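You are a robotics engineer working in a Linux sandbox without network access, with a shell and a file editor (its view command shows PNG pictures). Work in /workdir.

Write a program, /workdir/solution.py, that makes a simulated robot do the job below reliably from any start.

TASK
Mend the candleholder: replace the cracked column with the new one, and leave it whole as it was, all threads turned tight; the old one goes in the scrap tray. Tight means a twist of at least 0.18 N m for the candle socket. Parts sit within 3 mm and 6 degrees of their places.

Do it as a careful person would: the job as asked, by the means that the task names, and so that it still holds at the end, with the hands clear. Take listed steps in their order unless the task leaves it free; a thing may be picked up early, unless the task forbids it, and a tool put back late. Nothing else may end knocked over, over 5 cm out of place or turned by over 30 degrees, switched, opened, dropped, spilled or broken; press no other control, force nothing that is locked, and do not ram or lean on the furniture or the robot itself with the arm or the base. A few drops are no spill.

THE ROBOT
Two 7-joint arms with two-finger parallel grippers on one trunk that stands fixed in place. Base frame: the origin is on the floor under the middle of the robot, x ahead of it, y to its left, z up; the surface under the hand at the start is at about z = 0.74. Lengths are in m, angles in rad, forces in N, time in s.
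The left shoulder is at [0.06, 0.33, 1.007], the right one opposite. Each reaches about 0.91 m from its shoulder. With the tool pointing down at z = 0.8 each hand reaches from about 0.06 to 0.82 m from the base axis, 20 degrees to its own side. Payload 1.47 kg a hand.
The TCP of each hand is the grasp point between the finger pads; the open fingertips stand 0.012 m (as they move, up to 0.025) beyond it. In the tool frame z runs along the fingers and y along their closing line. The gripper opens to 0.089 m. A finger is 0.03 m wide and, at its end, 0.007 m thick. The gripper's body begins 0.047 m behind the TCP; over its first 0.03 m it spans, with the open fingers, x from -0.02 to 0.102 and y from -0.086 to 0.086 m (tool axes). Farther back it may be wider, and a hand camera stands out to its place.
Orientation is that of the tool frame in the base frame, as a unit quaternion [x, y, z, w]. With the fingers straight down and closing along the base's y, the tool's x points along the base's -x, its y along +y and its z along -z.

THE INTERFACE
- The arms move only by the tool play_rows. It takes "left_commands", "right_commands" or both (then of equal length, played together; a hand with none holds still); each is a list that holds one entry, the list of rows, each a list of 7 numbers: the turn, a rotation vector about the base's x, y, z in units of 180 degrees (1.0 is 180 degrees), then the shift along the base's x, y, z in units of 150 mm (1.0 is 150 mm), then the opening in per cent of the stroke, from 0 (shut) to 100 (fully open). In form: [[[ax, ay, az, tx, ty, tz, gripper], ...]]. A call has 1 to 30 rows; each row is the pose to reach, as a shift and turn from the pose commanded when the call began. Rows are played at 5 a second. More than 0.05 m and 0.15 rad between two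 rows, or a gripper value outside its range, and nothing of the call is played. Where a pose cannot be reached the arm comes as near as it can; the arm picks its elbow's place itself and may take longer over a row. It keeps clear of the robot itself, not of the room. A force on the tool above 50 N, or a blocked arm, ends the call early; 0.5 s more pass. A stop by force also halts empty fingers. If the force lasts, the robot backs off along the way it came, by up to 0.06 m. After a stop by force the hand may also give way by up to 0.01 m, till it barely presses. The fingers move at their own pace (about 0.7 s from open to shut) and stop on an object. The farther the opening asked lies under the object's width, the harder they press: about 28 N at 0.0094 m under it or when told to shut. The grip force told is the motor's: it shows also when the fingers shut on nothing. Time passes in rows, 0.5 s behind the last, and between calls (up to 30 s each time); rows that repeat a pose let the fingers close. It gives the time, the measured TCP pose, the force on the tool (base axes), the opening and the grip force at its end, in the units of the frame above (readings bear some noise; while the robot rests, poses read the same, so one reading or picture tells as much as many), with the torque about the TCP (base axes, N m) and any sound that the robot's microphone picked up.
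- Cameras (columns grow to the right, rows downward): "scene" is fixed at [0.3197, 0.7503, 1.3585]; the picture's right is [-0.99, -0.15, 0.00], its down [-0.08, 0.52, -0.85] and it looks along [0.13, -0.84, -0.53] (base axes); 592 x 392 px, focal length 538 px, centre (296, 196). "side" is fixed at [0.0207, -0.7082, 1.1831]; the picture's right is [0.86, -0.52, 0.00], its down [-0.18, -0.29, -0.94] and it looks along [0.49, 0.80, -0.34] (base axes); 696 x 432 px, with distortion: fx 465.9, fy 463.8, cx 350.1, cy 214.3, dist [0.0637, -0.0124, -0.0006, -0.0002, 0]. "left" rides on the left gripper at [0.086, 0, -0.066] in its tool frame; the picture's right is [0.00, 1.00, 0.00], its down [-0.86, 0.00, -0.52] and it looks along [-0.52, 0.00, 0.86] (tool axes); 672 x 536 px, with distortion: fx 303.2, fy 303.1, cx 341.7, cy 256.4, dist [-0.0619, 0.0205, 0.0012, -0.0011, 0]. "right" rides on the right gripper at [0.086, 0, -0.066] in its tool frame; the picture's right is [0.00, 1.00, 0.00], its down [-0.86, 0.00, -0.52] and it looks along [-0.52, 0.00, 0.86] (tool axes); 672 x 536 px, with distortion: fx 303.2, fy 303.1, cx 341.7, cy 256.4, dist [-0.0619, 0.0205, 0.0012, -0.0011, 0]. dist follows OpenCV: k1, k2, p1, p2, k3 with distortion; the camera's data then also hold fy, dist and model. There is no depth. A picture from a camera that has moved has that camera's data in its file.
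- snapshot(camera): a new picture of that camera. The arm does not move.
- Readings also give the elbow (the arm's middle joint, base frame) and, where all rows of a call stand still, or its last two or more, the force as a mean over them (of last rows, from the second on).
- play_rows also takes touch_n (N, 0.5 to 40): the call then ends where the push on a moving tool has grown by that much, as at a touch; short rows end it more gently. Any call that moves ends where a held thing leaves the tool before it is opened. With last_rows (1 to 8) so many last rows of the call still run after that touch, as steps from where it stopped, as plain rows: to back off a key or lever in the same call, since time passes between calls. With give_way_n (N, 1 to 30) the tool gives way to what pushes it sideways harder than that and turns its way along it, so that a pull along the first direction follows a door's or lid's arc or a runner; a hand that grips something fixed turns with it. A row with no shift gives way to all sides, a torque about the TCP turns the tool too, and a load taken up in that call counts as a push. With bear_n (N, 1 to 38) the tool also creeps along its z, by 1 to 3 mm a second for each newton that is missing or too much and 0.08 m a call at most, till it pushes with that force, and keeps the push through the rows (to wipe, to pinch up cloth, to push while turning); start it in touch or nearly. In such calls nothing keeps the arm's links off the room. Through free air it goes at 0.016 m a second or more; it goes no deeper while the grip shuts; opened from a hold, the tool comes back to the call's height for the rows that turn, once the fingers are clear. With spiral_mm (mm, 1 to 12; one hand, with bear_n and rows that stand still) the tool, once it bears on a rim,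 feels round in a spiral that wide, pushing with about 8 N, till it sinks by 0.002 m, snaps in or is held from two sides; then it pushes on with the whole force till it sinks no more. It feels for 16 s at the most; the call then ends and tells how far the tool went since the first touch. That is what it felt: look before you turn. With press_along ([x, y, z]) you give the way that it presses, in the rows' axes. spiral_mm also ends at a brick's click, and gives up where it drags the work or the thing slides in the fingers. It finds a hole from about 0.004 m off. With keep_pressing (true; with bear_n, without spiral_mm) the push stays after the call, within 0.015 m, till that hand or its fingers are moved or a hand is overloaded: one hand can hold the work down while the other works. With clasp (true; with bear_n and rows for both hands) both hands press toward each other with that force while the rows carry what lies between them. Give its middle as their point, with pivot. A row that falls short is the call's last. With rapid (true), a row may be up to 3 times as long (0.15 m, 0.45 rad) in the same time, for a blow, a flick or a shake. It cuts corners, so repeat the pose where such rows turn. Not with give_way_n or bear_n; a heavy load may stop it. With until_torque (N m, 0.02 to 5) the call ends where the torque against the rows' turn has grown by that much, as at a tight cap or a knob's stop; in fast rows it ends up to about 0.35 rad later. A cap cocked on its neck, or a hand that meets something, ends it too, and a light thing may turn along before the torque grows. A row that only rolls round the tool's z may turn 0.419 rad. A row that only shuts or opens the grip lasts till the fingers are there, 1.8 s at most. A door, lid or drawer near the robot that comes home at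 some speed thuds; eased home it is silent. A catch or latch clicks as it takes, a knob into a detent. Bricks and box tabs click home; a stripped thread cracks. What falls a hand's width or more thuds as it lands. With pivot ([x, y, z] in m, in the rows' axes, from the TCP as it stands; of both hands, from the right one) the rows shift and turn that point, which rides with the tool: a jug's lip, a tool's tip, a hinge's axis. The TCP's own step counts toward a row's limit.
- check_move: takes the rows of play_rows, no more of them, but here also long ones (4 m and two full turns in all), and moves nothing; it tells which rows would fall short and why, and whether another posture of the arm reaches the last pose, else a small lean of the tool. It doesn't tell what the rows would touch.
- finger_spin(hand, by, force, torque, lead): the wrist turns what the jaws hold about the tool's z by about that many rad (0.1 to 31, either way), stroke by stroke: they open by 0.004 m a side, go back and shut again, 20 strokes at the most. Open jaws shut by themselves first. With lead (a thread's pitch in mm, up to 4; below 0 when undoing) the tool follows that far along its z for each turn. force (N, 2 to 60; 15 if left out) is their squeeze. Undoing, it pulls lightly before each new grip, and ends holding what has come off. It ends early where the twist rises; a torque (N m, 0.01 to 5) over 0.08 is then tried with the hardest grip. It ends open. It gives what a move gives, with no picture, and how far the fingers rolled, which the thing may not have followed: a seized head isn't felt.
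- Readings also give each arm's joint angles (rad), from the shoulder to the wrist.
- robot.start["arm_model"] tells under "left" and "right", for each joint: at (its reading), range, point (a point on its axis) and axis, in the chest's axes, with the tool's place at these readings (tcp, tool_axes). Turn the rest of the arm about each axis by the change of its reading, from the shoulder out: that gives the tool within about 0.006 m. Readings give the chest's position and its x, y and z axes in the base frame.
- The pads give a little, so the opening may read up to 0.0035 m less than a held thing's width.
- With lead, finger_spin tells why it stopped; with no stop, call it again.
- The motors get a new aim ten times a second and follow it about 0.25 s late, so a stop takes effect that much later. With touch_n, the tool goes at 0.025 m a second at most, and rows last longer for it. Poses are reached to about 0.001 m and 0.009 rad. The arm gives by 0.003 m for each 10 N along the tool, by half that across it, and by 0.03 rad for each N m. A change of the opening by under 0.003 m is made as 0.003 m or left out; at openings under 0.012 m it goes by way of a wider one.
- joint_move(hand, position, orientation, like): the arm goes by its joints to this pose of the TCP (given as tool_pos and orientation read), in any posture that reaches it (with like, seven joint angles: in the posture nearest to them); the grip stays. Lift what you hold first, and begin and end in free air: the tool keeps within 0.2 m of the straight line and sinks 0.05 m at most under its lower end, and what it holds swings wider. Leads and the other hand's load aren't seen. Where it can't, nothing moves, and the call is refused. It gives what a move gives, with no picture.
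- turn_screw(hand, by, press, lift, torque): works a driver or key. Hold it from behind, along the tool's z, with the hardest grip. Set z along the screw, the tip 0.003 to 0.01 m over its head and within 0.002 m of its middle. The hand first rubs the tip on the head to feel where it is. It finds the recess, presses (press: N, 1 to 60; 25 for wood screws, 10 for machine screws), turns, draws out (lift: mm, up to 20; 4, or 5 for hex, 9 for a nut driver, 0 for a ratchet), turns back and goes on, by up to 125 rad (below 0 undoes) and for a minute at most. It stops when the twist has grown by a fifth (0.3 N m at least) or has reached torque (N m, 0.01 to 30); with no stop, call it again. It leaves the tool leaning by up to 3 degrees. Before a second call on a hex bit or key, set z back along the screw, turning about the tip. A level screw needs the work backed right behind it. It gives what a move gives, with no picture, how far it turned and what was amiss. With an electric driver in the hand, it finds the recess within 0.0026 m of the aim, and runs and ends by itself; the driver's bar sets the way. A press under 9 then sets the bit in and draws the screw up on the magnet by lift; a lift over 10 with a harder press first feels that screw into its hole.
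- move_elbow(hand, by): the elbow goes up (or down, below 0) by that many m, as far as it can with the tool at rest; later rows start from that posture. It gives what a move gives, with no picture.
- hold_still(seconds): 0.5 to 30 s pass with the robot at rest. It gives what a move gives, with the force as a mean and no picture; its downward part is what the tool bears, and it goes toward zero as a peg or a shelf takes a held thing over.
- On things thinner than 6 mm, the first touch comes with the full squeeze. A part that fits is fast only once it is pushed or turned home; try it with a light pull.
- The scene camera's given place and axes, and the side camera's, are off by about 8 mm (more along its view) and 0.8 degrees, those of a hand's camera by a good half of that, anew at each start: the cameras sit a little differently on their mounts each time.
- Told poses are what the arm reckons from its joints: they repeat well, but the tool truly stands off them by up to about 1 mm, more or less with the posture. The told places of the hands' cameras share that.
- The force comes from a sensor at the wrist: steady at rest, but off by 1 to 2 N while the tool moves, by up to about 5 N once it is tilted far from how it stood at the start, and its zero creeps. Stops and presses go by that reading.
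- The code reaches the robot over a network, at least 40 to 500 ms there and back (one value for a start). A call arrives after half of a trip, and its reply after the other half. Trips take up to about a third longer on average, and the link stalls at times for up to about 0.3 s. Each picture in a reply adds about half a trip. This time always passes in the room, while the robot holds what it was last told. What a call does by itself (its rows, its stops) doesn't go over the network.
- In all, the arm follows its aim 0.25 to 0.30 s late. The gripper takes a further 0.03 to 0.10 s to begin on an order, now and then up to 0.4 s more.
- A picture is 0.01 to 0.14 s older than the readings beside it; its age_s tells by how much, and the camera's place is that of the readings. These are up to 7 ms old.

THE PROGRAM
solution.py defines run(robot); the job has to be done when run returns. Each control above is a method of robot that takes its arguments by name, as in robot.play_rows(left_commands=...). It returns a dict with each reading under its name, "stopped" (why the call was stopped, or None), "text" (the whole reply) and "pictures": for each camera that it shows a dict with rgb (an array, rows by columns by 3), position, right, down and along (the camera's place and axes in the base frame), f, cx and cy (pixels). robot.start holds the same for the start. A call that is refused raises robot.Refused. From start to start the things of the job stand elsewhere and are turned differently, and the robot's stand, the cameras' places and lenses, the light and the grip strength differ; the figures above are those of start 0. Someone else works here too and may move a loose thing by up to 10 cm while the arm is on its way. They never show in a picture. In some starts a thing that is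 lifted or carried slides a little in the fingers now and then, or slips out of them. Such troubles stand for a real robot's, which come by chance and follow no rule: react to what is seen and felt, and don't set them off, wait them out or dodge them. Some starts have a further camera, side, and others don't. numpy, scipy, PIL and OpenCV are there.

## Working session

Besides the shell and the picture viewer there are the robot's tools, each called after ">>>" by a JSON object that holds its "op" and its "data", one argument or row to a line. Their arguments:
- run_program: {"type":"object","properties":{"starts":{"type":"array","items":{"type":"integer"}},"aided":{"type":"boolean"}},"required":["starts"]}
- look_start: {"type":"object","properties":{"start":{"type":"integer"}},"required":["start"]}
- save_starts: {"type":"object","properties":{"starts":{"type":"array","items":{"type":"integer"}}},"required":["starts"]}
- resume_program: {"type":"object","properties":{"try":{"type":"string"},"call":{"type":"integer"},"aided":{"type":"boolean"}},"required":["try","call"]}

Start 0 reads:
t: 0.0
left_tool_pos: [0.3506, 0.3021, 1.1432]
left_orientation: [0.0, 1.0, 0.0, 0.001]
left_ft_force: [0.0, -0.1, -0.1]
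left_ft_torque: [0.01, -0.01, 0.0]
left_gripper_width: 0.0888
left_grip_force: 0.0
left_joint angles: [1.126, -0.791, -0.569, 2.033, -0.405, 1.794, -2.534]
left_elbow: [0.0087, 0.502, 1.2442]
right_tool_pos: [0.3839, -0.0758, 1.0729]
right_orientation: [0.0, 1.0, 0.0, 0.0]
right_ft_force: [0.1, 0.0, 0.0]
right_ft_torque: [0.0, 0.01, 0.0]
right_gripper_width: 0.0888
right_grip_force: 0.0
right_joint angles: [0.735, -0.227, -0.061, 1.976, -0.014, 1.393, -2.463]
right_elbow: [0.051, -0.342, 1.304]
chest position: [0.0001, -0.0, 1.0069]
chest axes: [[1.0, -0.0004, 0.0], [0.0004, 1.0, 0.0], [0.0, 0.0, 1.0]]
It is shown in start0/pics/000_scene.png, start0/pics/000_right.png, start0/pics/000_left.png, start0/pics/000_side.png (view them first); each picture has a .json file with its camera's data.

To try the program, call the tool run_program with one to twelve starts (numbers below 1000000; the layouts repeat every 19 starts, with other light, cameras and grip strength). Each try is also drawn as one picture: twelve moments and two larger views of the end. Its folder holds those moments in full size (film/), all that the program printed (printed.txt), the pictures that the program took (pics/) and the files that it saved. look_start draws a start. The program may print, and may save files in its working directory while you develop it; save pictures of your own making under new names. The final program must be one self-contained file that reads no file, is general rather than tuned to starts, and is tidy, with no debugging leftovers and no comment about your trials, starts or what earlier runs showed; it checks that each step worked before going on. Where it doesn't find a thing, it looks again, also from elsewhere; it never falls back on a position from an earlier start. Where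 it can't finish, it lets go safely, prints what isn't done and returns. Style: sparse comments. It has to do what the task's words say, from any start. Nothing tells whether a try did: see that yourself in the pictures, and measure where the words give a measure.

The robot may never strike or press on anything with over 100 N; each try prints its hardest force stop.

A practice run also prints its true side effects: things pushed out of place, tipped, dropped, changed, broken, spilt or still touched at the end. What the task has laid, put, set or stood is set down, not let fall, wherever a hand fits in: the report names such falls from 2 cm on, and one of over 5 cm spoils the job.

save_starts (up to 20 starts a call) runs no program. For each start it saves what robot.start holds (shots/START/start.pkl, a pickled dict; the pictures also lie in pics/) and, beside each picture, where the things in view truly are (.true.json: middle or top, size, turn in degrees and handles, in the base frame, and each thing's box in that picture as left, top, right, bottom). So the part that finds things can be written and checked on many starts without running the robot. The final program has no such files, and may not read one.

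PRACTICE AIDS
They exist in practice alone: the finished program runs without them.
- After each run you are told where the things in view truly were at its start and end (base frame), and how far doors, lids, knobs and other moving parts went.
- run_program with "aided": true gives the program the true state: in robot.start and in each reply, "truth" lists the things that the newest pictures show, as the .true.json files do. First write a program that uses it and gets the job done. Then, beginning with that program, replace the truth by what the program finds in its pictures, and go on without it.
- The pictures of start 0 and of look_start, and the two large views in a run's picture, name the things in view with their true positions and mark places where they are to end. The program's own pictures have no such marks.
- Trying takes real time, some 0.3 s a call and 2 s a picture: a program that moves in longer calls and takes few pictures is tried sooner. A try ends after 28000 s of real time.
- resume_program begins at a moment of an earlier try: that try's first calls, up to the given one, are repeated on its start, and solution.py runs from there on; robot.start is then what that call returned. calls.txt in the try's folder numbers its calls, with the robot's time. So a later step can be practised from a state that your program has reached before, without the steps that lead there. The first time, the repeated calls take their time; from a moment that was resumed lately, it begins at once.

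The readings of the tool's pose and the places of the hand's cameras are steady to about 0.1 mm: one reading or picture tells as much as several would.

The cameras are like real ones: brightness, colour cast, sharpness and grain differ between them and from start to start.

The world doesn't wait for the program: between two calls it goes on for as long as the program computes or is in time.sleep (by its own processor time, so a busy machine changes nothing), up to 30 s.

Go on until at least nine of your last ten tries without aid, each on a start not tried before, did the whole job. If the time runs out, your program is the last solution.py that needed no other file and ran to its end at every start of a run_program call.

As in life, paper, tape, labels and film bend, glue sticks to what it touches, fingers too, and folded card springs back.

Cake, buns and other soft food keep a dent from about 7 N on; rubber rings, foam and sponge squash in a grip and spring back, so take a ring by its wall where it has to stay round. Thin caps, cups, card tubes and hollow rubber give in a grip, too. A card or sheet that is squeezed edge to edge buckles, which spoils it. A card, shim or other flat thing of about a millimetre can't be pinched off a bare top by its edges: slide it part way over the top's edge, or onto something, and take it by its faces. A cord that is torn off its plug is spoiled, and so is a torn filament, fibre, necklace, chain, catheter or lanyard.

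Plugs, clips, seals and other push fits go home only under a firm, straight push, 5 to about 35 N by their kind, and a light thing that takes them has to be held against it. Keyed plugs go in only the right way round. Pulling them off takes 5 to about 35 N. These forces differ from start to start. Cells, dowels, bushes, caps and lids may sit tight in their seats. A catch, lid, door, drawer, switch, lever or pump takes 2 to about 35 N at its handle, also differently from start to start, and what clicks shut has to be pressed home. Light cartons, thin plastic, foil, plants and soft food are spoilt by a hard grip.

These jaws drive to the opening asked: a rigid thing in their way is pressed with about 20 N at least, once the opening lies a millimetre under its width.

```bash
cd /workdir; ls -laR . | head -50; cat start0/pics/*.json; nproc; python3 -c "import cv2,scipy,numpy;print(cv2.__version__,scipy.__version__,numpy.__version__)"
```

```text
.:
total 16
drwxr-xr-x  4 agent agent 4096 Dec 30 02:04 .
drwxr-xr-x 22 root  root  4096 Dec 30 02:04 ..
drwxr-xr-x  2 agent agent 4096 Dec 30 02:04 pics
drwxr-xr-x  3 agent agent 4096 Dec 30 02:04 start0

./pics:
total 8
drwxr-xr-x 2 agent agent 4096 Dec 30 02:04 .
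drwxr-xr-x 4 agent agent 4096 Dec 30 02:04 ..

./start0:
total 12
drwxr-xr-x 3 agent agent 4096 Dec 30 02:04 .
drwxr-xr-x 4 agent agent 4096 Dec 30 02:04 ..
drwxr-xr-x 2 agent agent 4096 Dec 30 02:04 pics

./start0/pics:
total 1512
drwxr-xr-x 2 agent agent   4096 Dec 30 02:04 .
drwxr-xr-x 3 agent agent   4096 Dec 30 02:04 ..
-rw-r--r-- 1 agent agent    276 Jan  1  1970 000_left.json
-rw-r--r-- 1 agent agent 396817 Jan  1  1970 000_left.png
-rw-r--r-- 1 agent agent    277 Jan  1  1970 000_right.json
-rw-r--r-- 1 agent agent 377164 Jan  1  1970 000_right.png
-rw-r--r-- 1 agent agent    197 Jan  1  1970 000_scene.json
-rw-r--r-- 1 agent agent 302747 Jan  1  1970 000_scene.png
-rw-r--r-- 1 agent agent    278 Jan  1  1970 000_side.json
-rw-r--r-- 1 agent agent 439230 Jan  1  1970 000_side.png
{"position": [0.2636, 0.3027, 1.2101], "right": [0.0015, 1.0, -0.0017], "down": [0.8553, -0.0004, 0.5182], "along": [0.5182, -0.0023, -0.8553], "f": 303.2, "cx": 341.7, "cy": 256.4, "fy": 303.1, "dist": [-0.0619, 0.0205, 0.0012, -0.0011, 0], "model": "radial", "age_s": 0.035}{"position": [0.2975, -0.0761, 1.1404], "right": [0.0013, 1.0, -0.0017], "down": [0.8563, -0.0002, 0.5166], "along": [0.5166, -0.0021, -0.8563], "f": 303.2, "cx": 341.7, "cy": 256.4, "fy": 303.1, "dist": [-0.0619, 0.0205, 0.0012, -0.0011, 0], "model": "radial", "age_s": 0.041}{"position": [0.3197, 0.7503, 1.3585], "right": [-0.9885, -0.151, 0.0], "down": [-0.0797, 0.5216, -0.8494], "along": [0.1283, -0.8397, -0.5277], "f": 538.5, "cx": 296.0, "cy": 196.0, "age_s": 0.02}{"position": [0.0207, -0.7082, 1.1831], "right": [0.8561, -0.5168, 0.0], "down": [-0.1776, -0.2942, -0.9391], "along": [0.4853, 0.804, -0.3437], "f": 465.9, "cx": 350.1, "cy": 214.3, "fy": 463.8, "dist": [0.0637, -0.0124, -0.0006, -0.0002, 0], "model":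 "radial", "age_s": 0.035}2
4.12.0 1.16.1 2.3.5
```

View /workdir/start0/pics/000_scene.png

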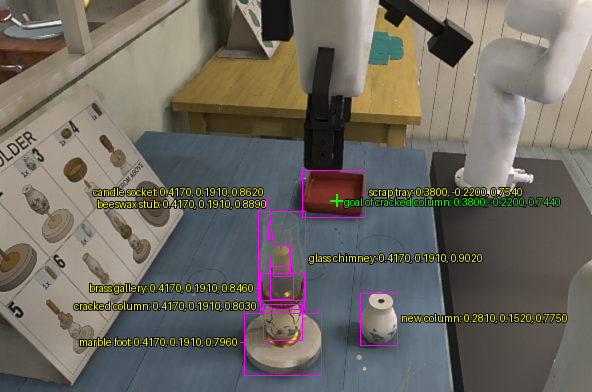

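View /workdir/start0/pics/000_right.png

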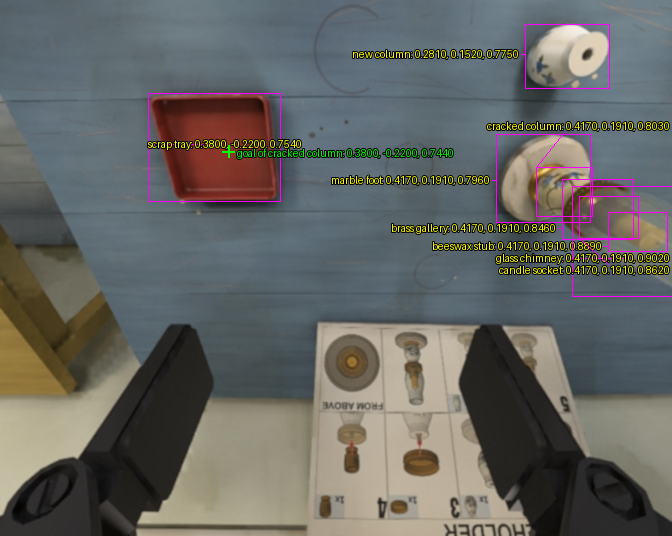

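View /workdir/start0/pics/000_left.png

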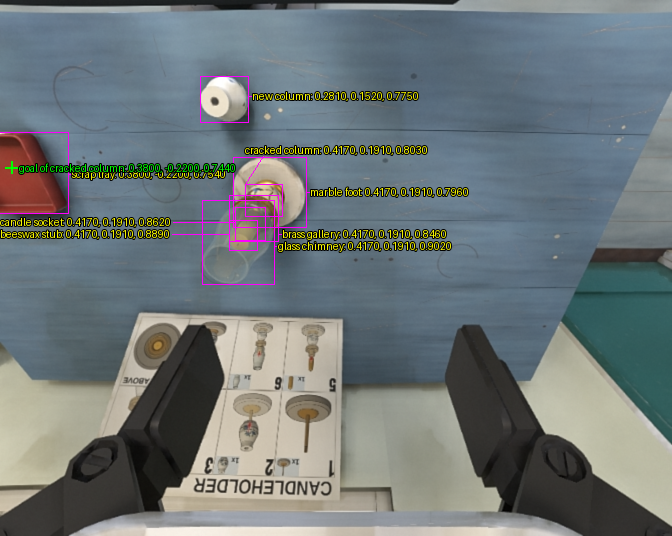

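View /workdir/start0/pics/000_side.png

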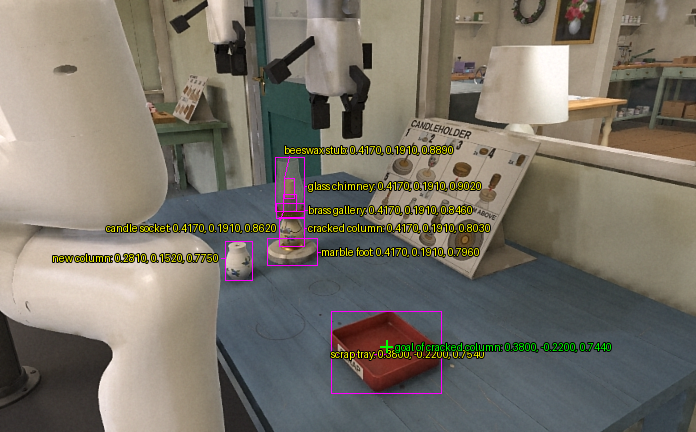

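>>> {"op": "save_starts", "data": {
  "starts": [0,1,2,3,4,5,6,7,8,9,10,11,12,13,14,15,16,17,18]
}}

```text
shots/0: start.pkl, pics/000_scene.true.json, pics/000_right.true.json, pics/000_left.true.json, pics/000_side.true.json
shots/1: start.pkl, pics/000_scene.true.json, pics/000_right.true.json, pics/000_left.true.json, pics/000_side.true.json
shots/2: start.pkl, pics/000_scene.true.json, pics/000_right.true.json, pics/000_left.true.json, pics/000_side.true.json
shots/3: start.pkl, pics/000_scene.true.json, pics/000_right.true.json, pics/000_left.true.json, pics/000_side.true.json
shots/4: start.pkl, pics/000_scene.true.json, pics/000_right.true.json, pics/000_left.true.json, pics/000_side.true.json
shots/5: start.pkl, pics/000_scene.true.json, pics/000_right.true.json, pics/000_left.true.json, pics/000_side.true.json
shots/6: start.pkl, pics/000_scene.true.json, pics/000_right.true.json, pics/000_left.true.json, pics/000_side.true.json
shots/7: start.pkl, pics/000_scene.true.json, pics/000_right.true.json, pics/000_left.true.json, pics/000_side.true.json
shots/8: start.pkl, pics/000_scene.true.json, pics/000_right.true.json, pics/000_left.true.json, pics/000_side.true.json
shots/9: start.pkl, pics/000_scene.true.json, pics/000_right.true.json, pics/000_left.true.json, pics/000_side.true.json
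shots/10: start.pkl, pics/000_scene.true.json, pics/000_right.true.json, pics/000_left.true.json, pics/000_side.true.json
shots/11: start.pkl, pics/000_scene.true.json, pics/000_right.true.json, pics/000_left.true.json, pics/000_side.true.json
shots/12: start.pkl, pics/000_scene.true.json, pics/000_right.true.json, pics/000_left.true.json, pics/000_side.true.json
shots/13: start.pkl, pics/000_scene.true.json, pics/000_right.true.json, pics/000_left.true.json, pics/000_side.true.json
shots/14: start.pkl, pics/000_scene.true.json, pics/000_right.true.json, pics/000_left.true.json, pics/000_side.true.json
shots/15: start.pkl, pics/000_scene.true.json, pics/000_right.true.json, pics/000_left.true.json, pics/000_side.true.json
shots/16: start.pkl, pics/000_scene.true.json, pics/000_right.true.json, pics/000_left.true.json, pics/000_side.true.json
shots/17: start.pkl, pics/000_scene.true.json, pics/000_right.true.json, pics/000_left.true.json, pics/000_side.true.json
shots/18: start.pkl, pics/000_scene.true.json, pics/000_right.true.json, pics/000_left.true.json, pics/000_side.true.json
```

```bash
cd /workdir; ls -R shots/0; cat shots/0/pics/000_scene.true.json; python3 -c "
import pickle
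d=pickle.load(open('shots/0/start.pkl','rb'))
for k,v in d.items():
    if k=='pictures':
        for c,p in v.items(): print(c,{a:(b if a!='rgb' else b.shape) for a,b in p.items()})
    else: print(k,repr(v))
"
```

```text
shots/0:
pics
start.pkl

shots/0/pics:
000_left.json
000_left.png
000_left.true.json
000_right.json
000_right.png
000_right.true.json
000_scene.json
000_scene.png
000_scene.true.json
000_side.json
000_side.png
000_side.true.json
{"time_s": 0.0, "things": [{"name": "marble foot", "centre": [0.417, 0.191, 0.796], "size": [0.112, 0.112, 0.113], "yaw": -71.0, "tilt": 0, "foot_top_z": [0.74, 0.853], "box": [244, 313, 321, 375]}, {"name": "new column", "centre": [0.281, 0.152, 0.775], "size": [0.054, 0.054, 0.07], "yaw": 31.0, "tilt": 0, "foot_top_z": [0.74, 0.81], "box": [360, 293, 397, 345]}, {"name": "brass gallery", "centre": [0.417, 0.191, 0.846], "size": [0.06, 0.059, 0.017], "yaw": -71.0, "tilt": 0, "foot_top_z": [0.838, 0.855], "box": [260, 273, 304, 309]}, {"name": "beeswax stub", "centre": [0.417, 0.191, 0.889], "size": [0.022, 0.022, 0.06], "yaw": -71.0, "tilt": 0, "foot_top_z": [0.859, 0.919], "box": [273, 245, 290, 276]}, {"name": "glass chimney", "centre": [0.417, 0.191, 0.902], "size": [0.064, 0.062, 0.12], "yaw": -71.0, "tilt": 0, "foot_top_z": [0.842, 0.962], "box": [258, 211, 305, 300]}, {"name": "candle socket", "centre": [0.417, 0.191, 0.862], "size": [0.03, 0.029, 0.04], "yaw": -71.0, "tilt": 0, "foot_top_z": [0.842, 0.882], "box": [270, 266, 293, 299]}, {"name": "cracked column", "centre": [0.417, 0.191, 0.803], "size": [0.054, 0.054, 0.07], "yaw": -71.0, "tilt": 0, "foot_top_z": [0.768, 0.838], "box": [263, 304, 302, 340]}, {"name": "lamp scrap", "top": [0.38, -0.22, 0.744], "size": [0.124, 0.114], "yaw": -90.0}, {"name": "scrap tray",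 "centre": [0.38, -0.22, 0.754], "size": [0.13, 0.12, 0.028], "yaw": -90.0, "tilt": 0, "foot_top_z": [0.74, 0.768], "box": [302, 170, 365, 217]}]}stopped None
text 't: 0.0\nleft_tool_pos: [0.3506, 0.3021, 1.1432]\nleft_orientation: [0.0, 1.0, 0.0, 0.001]\nleft_ft_force: [0.0, -0.1, -0.1]\nleft_ft_torque: [0.01, -0.01, 0.0]\nleft_gripper_width: 0.0888\nleft_grip_force: 0.0\nleft_joint angles: [1.126, -0.791, -0.569, 2.033, -0.405, 1.794, -2.534]\nleft_elbow: [0.0087, 0.502, 1.2442]\nright_tool_pos: [0.3839, -0.0758, 1.0729]\nright_orientation: [0.0, 1.0, 0.0, 0.0]\nright_ft_force: [0.1, 0.0, 0.0]\nright_ft_torque: [0.0, 0.01, 0.0]\nright_gripper_width: 0.0888\nright_grip_force: 0.0\nright_joint angles: [0.735, -0.227, -0.061, 1.976, -0.014, 1.393, -2.463]\nright_elbow: [0.051, -0.342, 1.304]\nchest position: [0.0001, -0.0, 1.0069]\nchest axes: [[1.0, -0.0004, 0.0], [0.0004, 1.0, 0.0], [0.0, 0.0, 1.0]]'
t 0.0
left_tool_pos [0.3506, 0.3021, 1.1432]
left_orientation [0.0, 1.0, 0.0, 0.001]
left_ft_force [0.0, -0.1, -0.1]
left_ft_torque [0.01, -0.01, 0.0]
left_gripper_width 0.0888
left_grip_force 0.0
left_joint angles [1.126, -0.791, -0.569, 2.033, -0.405, 1.794, -2.534]
left_elbow [0.0087, 0.502, 1.2442]
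right_tool_pos [0.3839, -0.0758, 1.0729]
right_orientation [0.0, 1.0, 0.0, 0.0]
right_ft_force [0.1, 0.0, 0.0]
right_ft_torque [0.0, 0.01, 0.0]
right_gripper_width 0.0888
right_grip_force 0.0
right_joint angles [0.735, -0.227, -0.061, 1.976, -0.014, 1.393, -2.463]
right_elbow [0.051, -0.342, 1.304]
chest position [0.0001, -0.0, 1.0069]
chest axes [[1.0, -0.0004, 0.0], [0.0004, 1.0, 0.0], [0.0, 0.0, 1.0]]
scene {'position': array([0.3197, 0.7503, 1.3585]), 'right': array([-0.9885, -0.151 ,  0.    ]), 'down': array([-0.0797,  0.5216, -0.8494]), 'along': array([ 0.1283, -0.8397, -0.5277]), 'f': 538.5, 'cx': 296.0, 'cy': 196.0, 'age_s': 0.02, 'rgb': (392, 592, 3)}
right {'position': array([ 0.2975, -0.0761,  1.1404]), 'right': array([ 0.0013,  1.    , -0.0017]), 'down': array([ 8.563e-01, -2.000e-04,  5.166e-01]), 'along': array([ 0.5166, -0.0021, -0.8563]), 'f': 303.2, 'cx': 341.7, 'cy': 256.4, 'fy': 303.1, 'dist': array([-0.0619,  0.0205,  0.0012, -0.0011,  0.    ]), 'model': 'radial', 'age_s': 0.041, 'rgb': (536, 672, 3)}
left {'position': array([0.2636, 0.3027, 1.2101]), 'right': array([ 0.0015,  1.    , -0.0017]), 'down': array([ 8.553e-01, -4.000e-04,  5.182e-01]), 'along': array([ 0.5182, -0.0023, -0.8553]), 'f': 303.2, 'cx': 341.7, 'cy': 256.4, 'fy': 303.1, 'dist': array([-0.0619,  0.0205,  0.0012, -0.0011,  0.    ]), 'model': 'radial', 'age_s': 0.035, 'rgb': (536, 672, 3)}
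side {'position': array([ 0.0207, -0.7082,  1.1831]), 'right': array([ 0.8561, -0.5168,  0.    ]), 'down': array([-0.1776, -0.2942, -0.9391]), 'along': array([ 0.4853,  0.804 , -0.3437]), 'f': 465.9, 'cx': 350.1, 'cy': 214.3, 'fy': 463.8, 'dist': array([ 0.0637, -0.0124, -0.0006, -0.0002,  0.    ]), 'model': 'radial', 'age_s': 0.035, 'rgb': (432, 696, 3)}
arm_model {'left': {'at': [1.12539, -0.79098, -0.56968, 2.03366, -0.40509, 1.79333, -2.53457], 'range': [[-3.05433, 3.05433], [-2.02458, 2.05949], [-3.05433, 3.05433], [-0.05236, 3.15905], [-3.05433, 3.05433], [-1.65806, 3.10669], [-3.05433, 3.05433]], 'point': [[0.06, 0.33, 0.0], [0.06, 0.33, 0.0], [-0.0298, 0.518, 0.206], [0.0092, 0.5022, 0.2374], [0.2878, 0.3456, 0.3829], [0.2878, 0.3456, 0.3829], [0.3503, 0.3022, 0.286]], 'axis': [[0.0, 0.0, -1.0], [0.9024, 0.4308, 0.0], [0.3063, -0.6417, -0.7031], [0.5965, 0.705, -0.3835], [-0.8006, 0.5567, -0.2219], [0.5707, 0.8211, 0.0008], [-0.0014, 0.0, 1.0]], 'slides': [False, False, False, False, False, False, False], 'tcp': [0.3506, 0.3022, 0.1362], 'tool_axes': [[-1.0, 0.0003, -0.0014], [0.0003, 1.0, 0.0], [0.0014, 0.0, -1.0]]}, 'right': {'at': [0.73461, -0.22707, -0.06056, 1.97589, -0.01361, 1.39277, -2.46336], 'range': [[-3.05433, 3.05433], [-2.02458, 2.05949], [-3.05433, 3.05433], [-0.05236, 3.15905], [-3.05433, 3.05433], [-1.65806, 3.10669], [-3.05433, 3.05433]], 'point': [[0.06, -0.33, 0.0], [0.06, -0.33, 0.0], [0.011, -0.3742, 0.2855], [0.0511, -0.3424, 0.2973], [0.325, -0.1232, 0.3128], [0.325, -0.1232, 0.3128], [0.3841, -0.0755, 0.2157]], 'axis': [[0.0, 0.0, 1.0], [-0.6702, 0.7421, 0.0], [-0.1671, -0.1509, 0.9743], [-0.6252, 0.7803, 0.0136], [0.7665, 0.6172, -0.1775], [-0.6272, 0.7789, 0.0003], [-0.0005, -0.0001, -1.0]], 'slides': [False, False, False, False, False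, False, False], 'tcp': [0.384, -0.0755, 0.0659], 'tool_axes': [[-1.0, 0.0004, 0.0005], [0.0004, 1.0, -0.0001], [-0.0005, -0.0001, -1.0]]}}
```

```bash
cd /workdir; cat > ov.py <<'E'
import pickle,json,glob,numpy as np,cv2
for s in range(19):
    d=pickle.load(open(f'shots/{s}/start.pkl','rb'))
    th={}
    for f in glob.glob(f'shots/{s}/pics/*.true.json'):
        for t in json.load(open(f))['things']: th[t['name']]=t
    print('==',s,list(d['pictures']),d['left_tool_pos'],d['right_tool_pos'],d['chest position'],d['chest axes'][0], np.round(d['pictures']['scene']['position'],2))
    for n,t in sorted(th.items()):
        print('   ',n,t.get('centre',t.get('top')),t['size'],t['yaw'],t.get('foot_top_z'))
E
python3 ov.py
```

```text
== 0 ['scene', 'right', 'left', 'side'] [0.3506, 0.3021, 1.1432] [0.3839, -0.0758, 1.0729] [0.0001, -0.0, 1.0069] [1.0, -0.0004, 0.0] [0.32 0.75 1.36]
    beeswax stub [0.417, 0.191, 0.889] [0.022, 0.022, 0.06] -71.0 [0.859, 0.919]
    brass gallery [0.417, 0.191, 0.846] [0.06, 0.059, 0.017] -71.0 [0.838, 0.855]
    candle socket [0.417, 0.191, 0.862] [0.03, 0.029, 0.04] -71.0 [0.842, 0.882]
    cracked column [0.417, 0.191, 0.803] [0.054, 0.054, 0.07] -71.0 [0.768, 0.838]
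    glass chimney [0.417, 0.191, 0.902] [0.064, 0.062, 0.12] -71.0 [0.842, 0.962]
    lamp scrap [0.38, -0.22, 0.744] [0.124, 0.114] -90.0 None
    marble foot [0.417, 0.191, 0.796] [0.112, 0.112, 0.113] -71.0 [0.74, 0.853]
    new column [0.281, 0.152, 0.775] [0.054, 0.054, 0.07] 31.0 [0.74, 0.81]
    scrap tray [0.38, -0.22, 0.754] [0.13, 0.12, 0.028] -90.0 [0.74, 0.768]
== 1 ['scene', 'right', 'left', 'side'] [0.3627, 0.1476, 1.1053] [0.3767, -0.1066, 1.0784] [0.0001, 0.0, 1.007] [1.0, -0.0004, 0.0] [ 0.22 -0.64  1.52]
    beeswax stub [0.326, 0.03, 0.889] [0.022, 0.022, 0.06] -56.0 [0.859, 0.919]
    brass gallery [0.326, 0.03, 0.846] [0.06, 0.059, 0.017] -56.0 [0.838, 0.855]
    candle socket [0.326, 0.03, 0.862] [0.03, 0.029, 0.04] -56.0 [0.842, 0.882]
    cracked column [0.326, 0.03, 0.803] [0.054, 0.054, 0.07] -56.0 [0.768, 0.838]
    glass chimney [0.326, 0.03, 0.902] [0.064, 0.062, 0.12] -56.0 [0.842, 0.962]
    lamp scrap [0.504, -0.07, 0.744] [0.124, 0.114] -18.0 None
    marble foot [0.326, 0.03, 0.796] [0.112, 0.112, 0.113] -56.0 [0.74, 0.853]
    new column [0.317, -0.222, 0.775] [0.054, 0.054, 0.07] -170.0 [0.74, 0.81]
    scrap tray [0.504, -0.07, 0.754] [0.13, 0.12, 0.028] -18.0 [0.74, 0.768]
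== 2 ['scene', 'right', 'left', 'side'] [0.348, 0.1794, 1.1474] [0.4812, -0.1013, 1.0855] [-0.0, 0.0003, 1.0069] [1.0, -0.0004, 0.0] [ 0.36 -0.65  1.54]
    beeswax stub [0.441, 0.143, 0.889] [0.022, 0.022, 0.06] -106.0 [0.859, 0.919]
    brass gallery [0.441, 0.143, 0.846] [0.06, 0.059, 0.017] -106.0 [0.838, 0.855]
    candle socket [0.441, 0.143, 0.862] [0.03, 0.029, 0.04] -106.0 [0.842, 0.882]
    cracked column [0.441, 0.143, 0.803] [0.054, 0.054, 0.07] -106.0 [0.768, 0.838]
    glass chimney [0.441, 0.143, 0.902] [0.064, 0.062, 0.12] -106.0 [0.842, 0.962]
    lamp scrap [0.38, -0.27, 0.744] [0.124, 0.114] -90.0 None
    leaflet [0.686, 0.151, 0.873] [0.42, 0.193, 0.265] -84.0 [0.74, 1.005]
    marble foot [0.441, 0.143, 0.796] [0.112, 0.112, 0.113] -106.0 [0.74, 0.853]
    new column [0.317, 0.036, 0.775] [0.054, 0.054, 0.07] -170.0 [0.74, 0.81]
    scrap tray [0.38, -0.27, 0.754] [0.13, 0.12, 0.028] -90.0 [0.74, 0.768]
== 3 ['scene', 'right', 'left', 'side'] [0.3445, 0.1867, 1.1696] [0.3693, -0.1315, 1.092] [0.0002, -0.0001, 1.0071] [1.0, 0.0, 0.0] [ 0.13 -0.62  1.37]
    beeswax stub [0.363, 0.036, 0.889] [0.022, 0.022, 0.06] -96.0 [0.859, 0.919]
    brass gallery [0.363, 0.036, 0.846] [0.06, 0.059, 0.017] -96.0 [0.838, 0.855]
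    candle socket [0.363, 0.036, 0.862] [0.03, 0.029, 0.04] -96.0 [0.842, 0.882]
    cracked column [0.363, 0.036, 0.803] [0.054, 0.054, 0.07] -96.0 [0.768, 0.838]
    glass chimney [0.363, 0.036, 0.902] [0.064, 0.062, 0.12] -96.0 [0.842, 0.962]
    lamp scrap [0.385, -0.131, 0.744] [0.124, 0.114] -152.0 None
    marble foot [0.363, 0.036, 0.796] [0.112, 0.112, 0.113] -96.0 [0.74, 0.853]
    new column [0.482, 0.146, 0.775] [0.054, 0.054, 0.07] 120.0 [0.74, 0.81]
    scrap tray [0.385, -0.131, 0.754] [0.13, 0.12, 0.028] -152.0 [0.74, 0.768]
== 4 ['scene', 'right', 'left', 'side'] [0.3574, 0.2937, 1.1365] [0.3803, -0.0924, 1.0675] [-0.0001, 0.0001, 1.0072] [1.0, 0.0, 0.0] [-0.07  0.93  1.62]
    beeswax stub [0.386, 0.154, 0.889] [0.022, 0.022, 0.06] -168.0 [0.859, 0.919]
    brass gallery [0.386, 0.154, 0.846] [0.06, 0.059, 0.017] -168.0 [0.838, 0.855]
    candle socket [0.386, 0.154, 0.862] [0.03, 0.029, 0.04] -168.0 [0.842, 0.882]
    cracked column [0.386, 0.154, 0.803] [0.054, 0.054, 0.07] -168.0 [0.768, 0.838]
    glass chimney [0.386, 0.154, 0.902] [0.064, 0.062, 0.12] -168.0 [0.842, 0.962]
    lamp scrap [0.38, -0.17, 0.744] [0.124, 0.114] -90.0 None
    marble foot [0.386, 0.154, 0.796] [0.112, 0.112, 0.113] -168.0 [0.74, 0.853]
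    new column [0.47, 0.026, 0.775] [0.054, 0.054, 0.07] -154.0 [0.74, 0.81]
    scrap tray [0.38, -0.17, 0.754] [0.13, 0.12, 0.028] -90.0 [0.74, 0.768]
== 5 ['scene', 'right', 'left', 'side'] [0.4301, 0.4185, 1.1095] [0.3896, -0.0384, 1.0941] [-0.0, -0.0, 1.0072] [1.0, -0.0004, 0.0] [0.36 0.95 1.4 ]
    beeswax stub [0.372, 0.162, 0.889] [0.022, 0.022, 0.06] -82.0 [0.859, 0.919]
    brass gallery [0.372, 0.162, 0.846] [0.06, 0.059, 0.017] -82.0 [0.838, 0.855]
    candle socket [0.372, 0.162, 0.862] [0.03, 0.029, 0.04] -82.0 [0.842, 0.882]
    cracked column [0.372, 0.162, 0.803] [0.054, 0.054, 0.07] -82.0 [0.768, 0.838]
    glass chimney [0.372, 0.162, 0.902] [0.064, 0.062, 0.12] -82.0 [0.842, 0.962]
    lamp scrap [0.38, -0.17, 0.744] [0.124, 0.114] -90.0 None
    leaflet [0.74, 0.336, 0.873] [0.42, 0.193, 0.265] -98.0 [0.74, 1.005]
    marble foot [0.372, 0.162, 0.796] [0.112, 0.112, 0.113] -82.0 [0.74, 0.853]
    new column [0.448, 0.004, 0.775] [0.054, 0.054, 0.07] -128.0 [0.74, 0.81]
    scrap tray [0.38, -0.17, 0.754] [0.13, 0.12, 0.028] -90.0 [0.74, 0.768]
== 6 ['scene', 'right', 'left', 'side'] [0.4689, 0.4678, 1.0932] [0.3851, -0.0719, 1.152] [-0.0, 0.0001, 1.0069] [1.0, -0.0004, 0.0] [ 0.5  -0.48  1.58]
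    beeswax stub [0.586, 0.256, 0.889] [0.022, 0.022, 0.06] -122.0 [0.859, 0.919]
    brass gallery [0.586, 0.256, 0.846] [0.06, 0.059, 0.017] -122.0 [0.838, 0.855]
    candle socket [0.586, 0.256, 0.862] [0.03, 0.029, 0.04] -122.0 [0.842, 0.882]
    cracked column [0.586, 0.256, 0.803] [0.054, 0.054, 0.07] -122.0 [0.768, 0.838]
    glass chimney [0.586, 0.256, 0.902] [0.064, 0.062, 0.12] -122.0 [0.842, 0.962]
    lamp scrap [0.48, -0.17, 0.744] [0.124, 0.114] -90.0 None
    marble foot [0.586, 0.256, 0.796] [0.112, 0.112, 0.113] -122.0 [0.74, 0.853]
    new column [0.448, 0.124, 0.775] [0.054, 0.054, 0.07] 161.0 [0.74, 0.81]
    scrap tray [0.48, -0.17, 0.754] [0.13, 0.12, 0.028] -90.0 [0.74, 0.768]
== 7 ['scene', 'right', 'left', 'side'] [0.3698, 0.2785, 1.1501] [0.4618, -0.0376, 1.1025] [0.0001, -0.0, 1.0071] [1.0, -0.0004, 0.0] [ 0.8  -0.48  1.61]
    beeswax stub [0.505, 0.253, 0.889] [0.022, 0.022, 0.06] -77.0 [0.859, 0.919]
    brass gallery [0.505, 0.253, 0.846] [0.06, 0.059, 0.017] -77.0 [0.838, 0.855]
    candle socket [0.505, 0.253, 0.862] [0.03, 0.029, 0.04] -77.0 [0.842, 0.882]
    cracked column [0.505, 0.253, 0.803] [0.054, 0.054, 0.07] -77.0 [0.768, 0.838]
    glass chimney [0.505, 0.253, 0.902] [0.064, 0.062, 0.12] -77.0 [0.842, 0.962]
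    lamp scrap [0.53, -0.22, 0.744] [0.124, 0.114] -90.0 None
    marble foot [0.505, 0.253, 0.796] [0.112, 0.112, 0.113] -77.0 [0.74, 0.853]
    new column [0.59, -0.052, 0.775] [0.054, 0.054, 0.07] 115.0 [0.74, 0.81]
    scrap tray [0.53, -0.22, 0.754] [0.13, 0.12, 0.028] -90.0 [0.74, 0.768]
== 8 ['scene', 'right', 'left', 'side'] [0.3738, 0.118, 1.0942] [0.364, -0.1447, 1.1441] [-0.0, -0.0001, 1.0071] [1.0, -0.0004, 0.0] [0.38 0.65 1.4 ]
    beeswax stub [0.539, 0.044, 0.889] [0.022, 0.022, 0.06] -117.0 [0.859, 0.919]
    brass gallery [0.539, 0.044, 0.846] [0.06, 0.059, 0.017] -117.0 [0.838, 0.855]
    candle socket [0.539, 0.044, 0.862] [0.03, 0.029, 0.04] -117.0 [0.842, 0.882]
    cracked column [0.539, 0.044, 0.803] [0.054, 0.054, 0.07] -117.0 [0.768, 0.838]
    glass chimney [0.539, 0.044, 0.902] [0.064, 0.062, 0.12] -117.0 [0.842, 0.962]
    lamp scrap [0.43, -0.27, 0.744] [0.124, 0.114] -90.0 None
    marble foot [0.539, 0.044, 0.796] [0.112, 0.112, 0.113] -117.0 [0.74, 0.853]
    new column [0.35, -0.089, 0.775] [0.054, 0.054, 0.07] 76.0 [0.74, 0.81]
    scrap tray [0.43, -0.27, 0.754] [0.13, 0.12, 0.028] -90.0 [0.74, 0.768]
== 9 ['scene', 'right', 'left', 'side'] [0.3507, 0.3024, 1.1464] [0.3908, -0.0234, 1.1462] [0.0, -0.0001, 1.0068] [1.0, -0.0004, 0.0] [0.32 1.05 1.1 ]
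    beeswax stub [0.517, 0.265, 0.889] [0.022, 0.022, 0.06] -85.0 [0.859, 0.919]
    brass gallery [0.517, 0.265, 0.846] [0.06, 0.059, 0.017] -85.0 [0.838, 0.855]
    candle socket [0.517, 0.265, 0.862] [0.03, 0.029, 0.04] -85.0 [0.842, 0.882]
    cracked column [0.517, 0.265, 0.803] [0.054, 0.054, 0.07] -85.0 [0.768, 0.838]
    glass chimney [0.517, 0.265, 0.902] [0.064, 0.062, 0.12] -85.0 [0.842, 0.962]
    lamp scrap [0.374, -0.063, 0.744] [0.124, 0.114] 71.0 None
    marble foot [0.517, 0.265, 0.796] [0.112, 0.112, 0.113] -85.0 [0.74, 0.853]
    new column [0.297, 0.14, 0.775] [0.054, 0.054, 0.07] -10.0 [0.74, 0.81]
    scrap tray [0.374, -0.063, 0.754] [0.13, 0.12, 0.028] 71.0 [0.74, 0.768]
== 10 ['scene', 'right', 'left', 'side'] [0.3781, 0.4331, 1.1696] [0.3197, 0.0258, 1.1516] [-0.0, 0.0001, 1.007] [1.0, -0.0004, 0.0] [ 0.24 -0.47  1.36]
    beeswax stub [0.559, 0.351, 0.889] [0.022, 0.022, 0.06] -122.0 [0.859, 0.919]
    brass gallery [0.559, 0.351, 0.846] [0.06, 0.059, 0.017] -122.0 [0.838, 0.855]
    candle socket [0.559, 0.351, 0.862] [0.03, 0.029, 0.04] -122.0 [0.842, 0.882]
    cracked column [0.559, 0.351, 0.803] [0.054, 0.054, 0.07] -122.0 [0.768, 0.838]
    glass chimney [0.559, 0.351, 0.902] [0.064, 0.062, 0.12] -122.0 [0.842, 0.962]
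    lamp scrap [0.458, -0.006, 0.744] [0.124, 0.114] 37.0 None
    marble foot [0.559, 0.351, 0.796] [0.112, 0.112, 0.113] -122.0 [0.74, 0.853]
    new column [0.554, 0.167, 0.775] [0.054, 0.054, 0.07] 120.0 [0.74, 0.81]
    scrap tray [0.458, -0.006, 0.754] [0.13, 0.12, 0.028] 37.0 [0.74, 0.768]
== 11 ['scene', 'right', 'left', 'side'] [0.3691, 0.1299, 1.0745] [0.3514, -0.1727, 1.1582] [0.0001, -0.0001, 1.007] [1.0, 0.0, 0.0] [ 0.36 -0.68  1.5 ]
    beeswax stub [0.517, 0.031, 0.889] [0.022, 0.022, 0.06] -102.0 [0.859, 0.919]
    brass gallery [0.517, 0.031, 0.846] [0.06, 0.059, 0.017] -102.0 [0.838, 0.855]
    candle socket [0.517, 0.031, 0.862] [0.03, 0.029, 0.04] -102.0 [0.842, 0.882]
    cracked column [0.517, 0.031, 0.803] [0.054, 0.054, 0.07] -102.0 [0.768, 0.838]
    glass chimney [0.517, 0.031, 0.902] [0.064, 0.062, 0.12] -102.0 [0.842, 0.962]
    lamp scrap [0.43, -0.27, 0.744] [0.124, 0.114] -90.0 None
    marble foot [0.517, 0.031, 0.796] [0.112, 0.112, 0.113] -102.0 [0.74, 0.853]
    new column [0.399, -0.057, 0.775] [0.054, 0.054, 0.07] -121.0 [0.74, 0.81]
    scrap tray [0.43, -0.27, 0.754] [0.13, 0.12, 0.028] -90.0 [0.74, 0.768]
== 12 ['scene', 'right', 'left', 'side'] [0.4188, 0.1955, 1.0828] [0.4259, -0.18, 1.0628] [0.0001, -0.0001, 1.007] [1.0, -0.0004, 0.0] [ 0.78 -0.9   1.6 ]
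    beeswax stub [0.38, 0.071, 0.889] [0.022, 0.022, 0.06] -101.0 [0.859, 0.919]
    brass gallery [0.38, 0.071, 0.846] [0.06, 0.059, 0.017] -101.0 [0.838, 0.855]
    candle socket [0.38, 0.071, 0.862] [0.03, 0.029, 0.04] -101.0 [0.842, 0.882]
    cracked column [0.38, 0.071, 0.803] [0.054, 0.054, 0.07] -101.0 [0.768, 0.838]
    glass chimney [0.38, 0.071, 0.902] [0.064, 0.062, 0.12] -101.0 [0.842, 0.962]
    lamp scrap [0.38, -0.22, 0.744] [0.124, 0.114] -90.0 None
    leaflet [0.686, 0.15, 0.873] [0.42, 0.193, 0.265] -80.0 [0.74, 1.005]
    marble foot [0.38, 0.071, 0.796] [0.112, 0.112, 0.113] -101.0 [0.74, 0.853]
    new column [0.495, 0.193, 0.775] [0.054, 0.054, 0.07] 73.0 [0.74, 0.81]
    scrap tray [0.38, -0.22, 0.754] [0.13, 0.12, 0.028] -90.0 [0.74, 0.768]
== 13 ['scene', 'right', 'left', 'side'] [0.3777, 0.268, 1.0618] [0.3902, -0.0353, 1.0652] [-0.0, -0.0001, 1.0069] [1.0, -0.0004, 0.0] [ 0.04 -0.58  1.1 ]
    beeswax stub [0.435, 0.159, 0.889] [0.022, 0.022, 0.06] -134.0 [0.859, 0.919]
    brass gallery [0.435, 0.159, 0.846] [0.06, 0.059, 0.017] -134.0 [0.838, 0.855]
    candle socket [0.435, 0.159, 0.862] [0.03, 0.029, 0.04] -134.0 [0.842, 0.882]
    cracked column [0.435, 0.159, 0.803] [0.054, 0.054, 0.07] -134.0 [0.768, 0.838]
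    glass chimney [0.435, 0.159, 0.902] [0.064, 0.062, 0.12] -134.0 [0.842, 0.962]
    lamp scrap [0.492, -0.027, 0.744] [0.124, 0.114] 124.0 None
    marble foot [0.435, 0.159, 0.796] [0.112, 0.112, 0.113] -134.0 [0.74, 0.853]
    new column [0.588, 0.26, 0.775] [0.054, 0.054, 0.07] 143.0 [0.74, 0.81]
    scrap tray [0.492, -0.027, 0.754] [0.13, 0.12, 0.028] 124.0 [0.74, 0.768]
== 14 ['scene', 'right', 'left', 'side'] [0.3856, 0.2549, 1.0751] [0.3706, -0.1268, 1.114] [0.0, -0.0001, 1.0071] [1.0, -0.0004, 0.0] [ 0.37 -0.67  1.5 ]
    beeswax stub [0.323, 0.093, 0.889] [0.022, 0.022, 0.06] -27.0 [0.859, 0.919]
    brass gallery [0.323, 0.093, 0.846] [0.06, 0.059, 0.017] -27.0 [0.838, 0.855]
    candle socket [0.323, 0.093, 0.862] [0.03, 0.029, 0.04] -27.0 [0.842, 0.882]
    cracked column [0.323, 0.093, 0.803] [0.054, 0.054, 0.07] -27.0 [0.768, 0.838]
    glass chimney [0.323, 0.093, 0.902] [0.064, 0.062, 0.12] -27.0 [0.842, 0.962]
    lamp scrap [0.38, -0.27, 0.744] [0.124, 0.114] -90.0 None
    leaflet [0.73, 0.107, 0.873] [0.42, 0.193, 0.265] -76.0 [0.74, 1.005]
    marble foot [0.323, 0.093, 0.796] [0.112, 0.112, 0.113] -27.0 [0.74, 0.853]
    new column [0.355, -0.097, 0.775] [0.054, 0.054, 0.07] 12.0 [0.74, 0.81]
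    scrap tray [0.38, -0.27, 0.754] [0.13, 0.12, 0.028] -90.0 [0.74, 0.768]
== 15 ['scene', 'right', 'left', 'side'] [0.3965, 0.3649, 1.0619] [0.3873, -0.0554, 1.0789] [-0.0, -0.0001, 1.007] [1.0, -0.0004, 0.0] [ 0.58 -0.52  1.53]
    beeswax stub [0.448, 0.167, 0.889] [0.022, 0.022, 0.06] -124.0 [0.859, 0.919]
    brass gallery [0.448, 0.167, 0.846] [0.06, 0.059, 0.017] -124.0 [0.838, 0.855]
    candle socket [0.448, 0.167, 0.862] [0.03, 0.029, 0.04] -124.0 [0.842, 0.882]
    cracked column [0.448, 0.167, 0.803] [0.054, 0.054, 0.07] -124.0 [0.768, 0.838]
    glass chimney [0.448, 0.167, 0.902] [0.064, 0.062, 0.12] -124.0 [0.842, 0.962]
    lamp scrap [0.38, -0.17, 0.744] [0.124, 0.114] -90.0 None
    marble foot [0.448, 0.167, 0.796] [0.112, 0.112, 0.113] -124.0 [0.74, 0.853]
    new column [0.263, 0.035, 0.775] [0.054, 0.054, 0.07] -98.0 [0.74, 0.81]
    scrap tray [0.38, -0.17, 0.754] [0.13, 0.12, 0.028] -90.0 [0.74, 0.768]
== 16 ['scene', 'right', 'left', 'side'] [0.3918, 0.2988, 1.1141] [0.3863, -0.0622, 1.093] [0.0001, -0.0, 1.007] [1.0, -0.0004, 0.0] [-0.15  1.16  1.89]
    beeswax stub [0.514, 0.244, 0.889] [0.022, 0.022, 0.06] -61.0 [0.859, 0.919]
    brass gallery [0.514, 0.244, 0.846] [0.06, 0.059, 0.017] -61.0 [0.838, 0.855]
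    candle socket [0.514, 0.244, 0.862] [0.03, 0.029, 0.04] -61.0 [0.842, 0.882]
    cracked column [0.514, 0.244, 0.803] [0.054, 0.054, 0.07] -61.0 [0.768, 0.838]
    glass chimney [0.514, 0.244, 0.902] [0.064, 0.062, 0.12] -61.0 [0.842, 0.962]
    lamp scrap [0.48, -0.17, 0.744] [0.124, 0.114] -90.0 None
    marble foot [0.514, 0.244, 0.796] [0.112, 0.112, 0.113] -61.0 [0.74, 0.853]
    new column [0.533, 0.03, 0.775] [0.054, 0.054, 0.07] -97.0 [0.74, 0.81]
    scrap tray [0.48, -0.17, 0.754] [0.13, 0.12, 0.028] -90.0 [0.74, 0.768]
== 17 ['scene', 'right', 'left', 'side'] [0.3712, 0.277, 1.1099] [0.3815, -0.0882, 1.0644] [-0.0002, -0.0002, 1.007] [1.0, 0.0, 0.0] [ 0.45 -0.55  1.56]
    beeswax stub [0.465, 0.195, 0.889] [0.022, 0.022, 0.06] -75.0 [0.859, 0.919]
    brass gallery [0.465, 0.195, 0.846] [0.06, 0.059, 0.017] -75.0 [0.838, 0.855]
    candle socket [0.465, 0.195, 0.862] [0.03, 0.029, 0.04] -75.0 [0.842, 0.882]
    cracked column [0.465, 0.195, 0.803] [0.054, 0.054, 0.07] -75.0 [0.768, 0.838]
    glass chimney [0.465, 0.195, 0.902] [0.064, 0.062, 0.12] -75.0 [0.842, 0.962]
    lamp scrap [0.43, -0.22, 0.744] [0.124, 0.114] -90.0 None
    marble foot [0.465, 0.195, 0.796] [0.112, 0.112, 0.113] -75.0 [0.74, 0.853]
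    new column [0.535, 0.035, 0.775] [0.054, 0.054, 0.07] 115.0 [0.74, 0.81]
    scrap tray [0.43, -0.22, 0.754] [0.13, 0.12, 0.028] -90.0 [0.74, 0.768]
== 18 ['scene', 'right', 'left', 'side'] [0.3777, 0.2668, 1.1515] [0.3771, -0.1057, 1.0665] [0.0, 0.0, 1.007] [1.0, -0.0004, 0.0] [ 0.33 -0.51  1.58]
    beeswax stub [0.618, 0.159, 0.889] [0.022, 0.022, 0.06] -37.0 [0.859, 0.919]
    brass gallery [0.618, 0.159, 0.846] [0.06, 0.059, 0.017] -37.0 [0.838, 0.855]
    candle socket [0.618, 0.159, 0.862] [0.03, 0.029, 0.04] -37.0 [0.842, 0.882]
    cracked column [0.618, 0.159, 0.803] [0.054, 0.054, 0.07] -37.0 [0.768, 0.838]
    glass chimney [0.618, 0.159, 0.902] [0.064, 0.062, 0.12] -37.0 [0.842, 0.962]
    lamp scrap [0.445, -0.133, 0.744] [0.124, 0.114] -110.0 None
    marble foot [0.618, 0.159, 0.796] [0.112, 0.112, 0.113] -37.0 [0.74, 0.853]
    new column [0.374, 0.035, 0.775] [0.054, 0.054, 0.07] 120.0 [0.74, 0.81]
    scrap tray [0.445, -0.133, 0.754] [0.13, 0.12, 0.028] -110.0 [0.74, 0.768]
```

```bash
cd /workdir; mkdir -p v; cat > mont.py <<'E'
import pickle,numpy as np,cv2
for cam in ['scene','left','right']:
  for k,ss in enumerate([range(0,9),range(9,19)]):
    ims=[]
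    for s in ss:
        d=pickle.load(open(f'shots/{s}/start.pkl','rb'))
        im=d['pictures'][cam]['rgb'][:,:,::-1].copy()
        im=cv2.resize(im,(592,392 if cam=='scene' else 472))
        cv2.putText(im,str(s),(5,25),0,1,(0,255,0),2)
        ims.append(im)
    while len(ims)%3: ims.append(ims[0]*0)
    cv2.imwrite(f'v/m_{cam}{k}.jpg',np.vstack([np.hstack(ims[i:i+3]) for i in range(0,len(ims),3)]))
E
python3 mont.py
```

```text
(no output)
```

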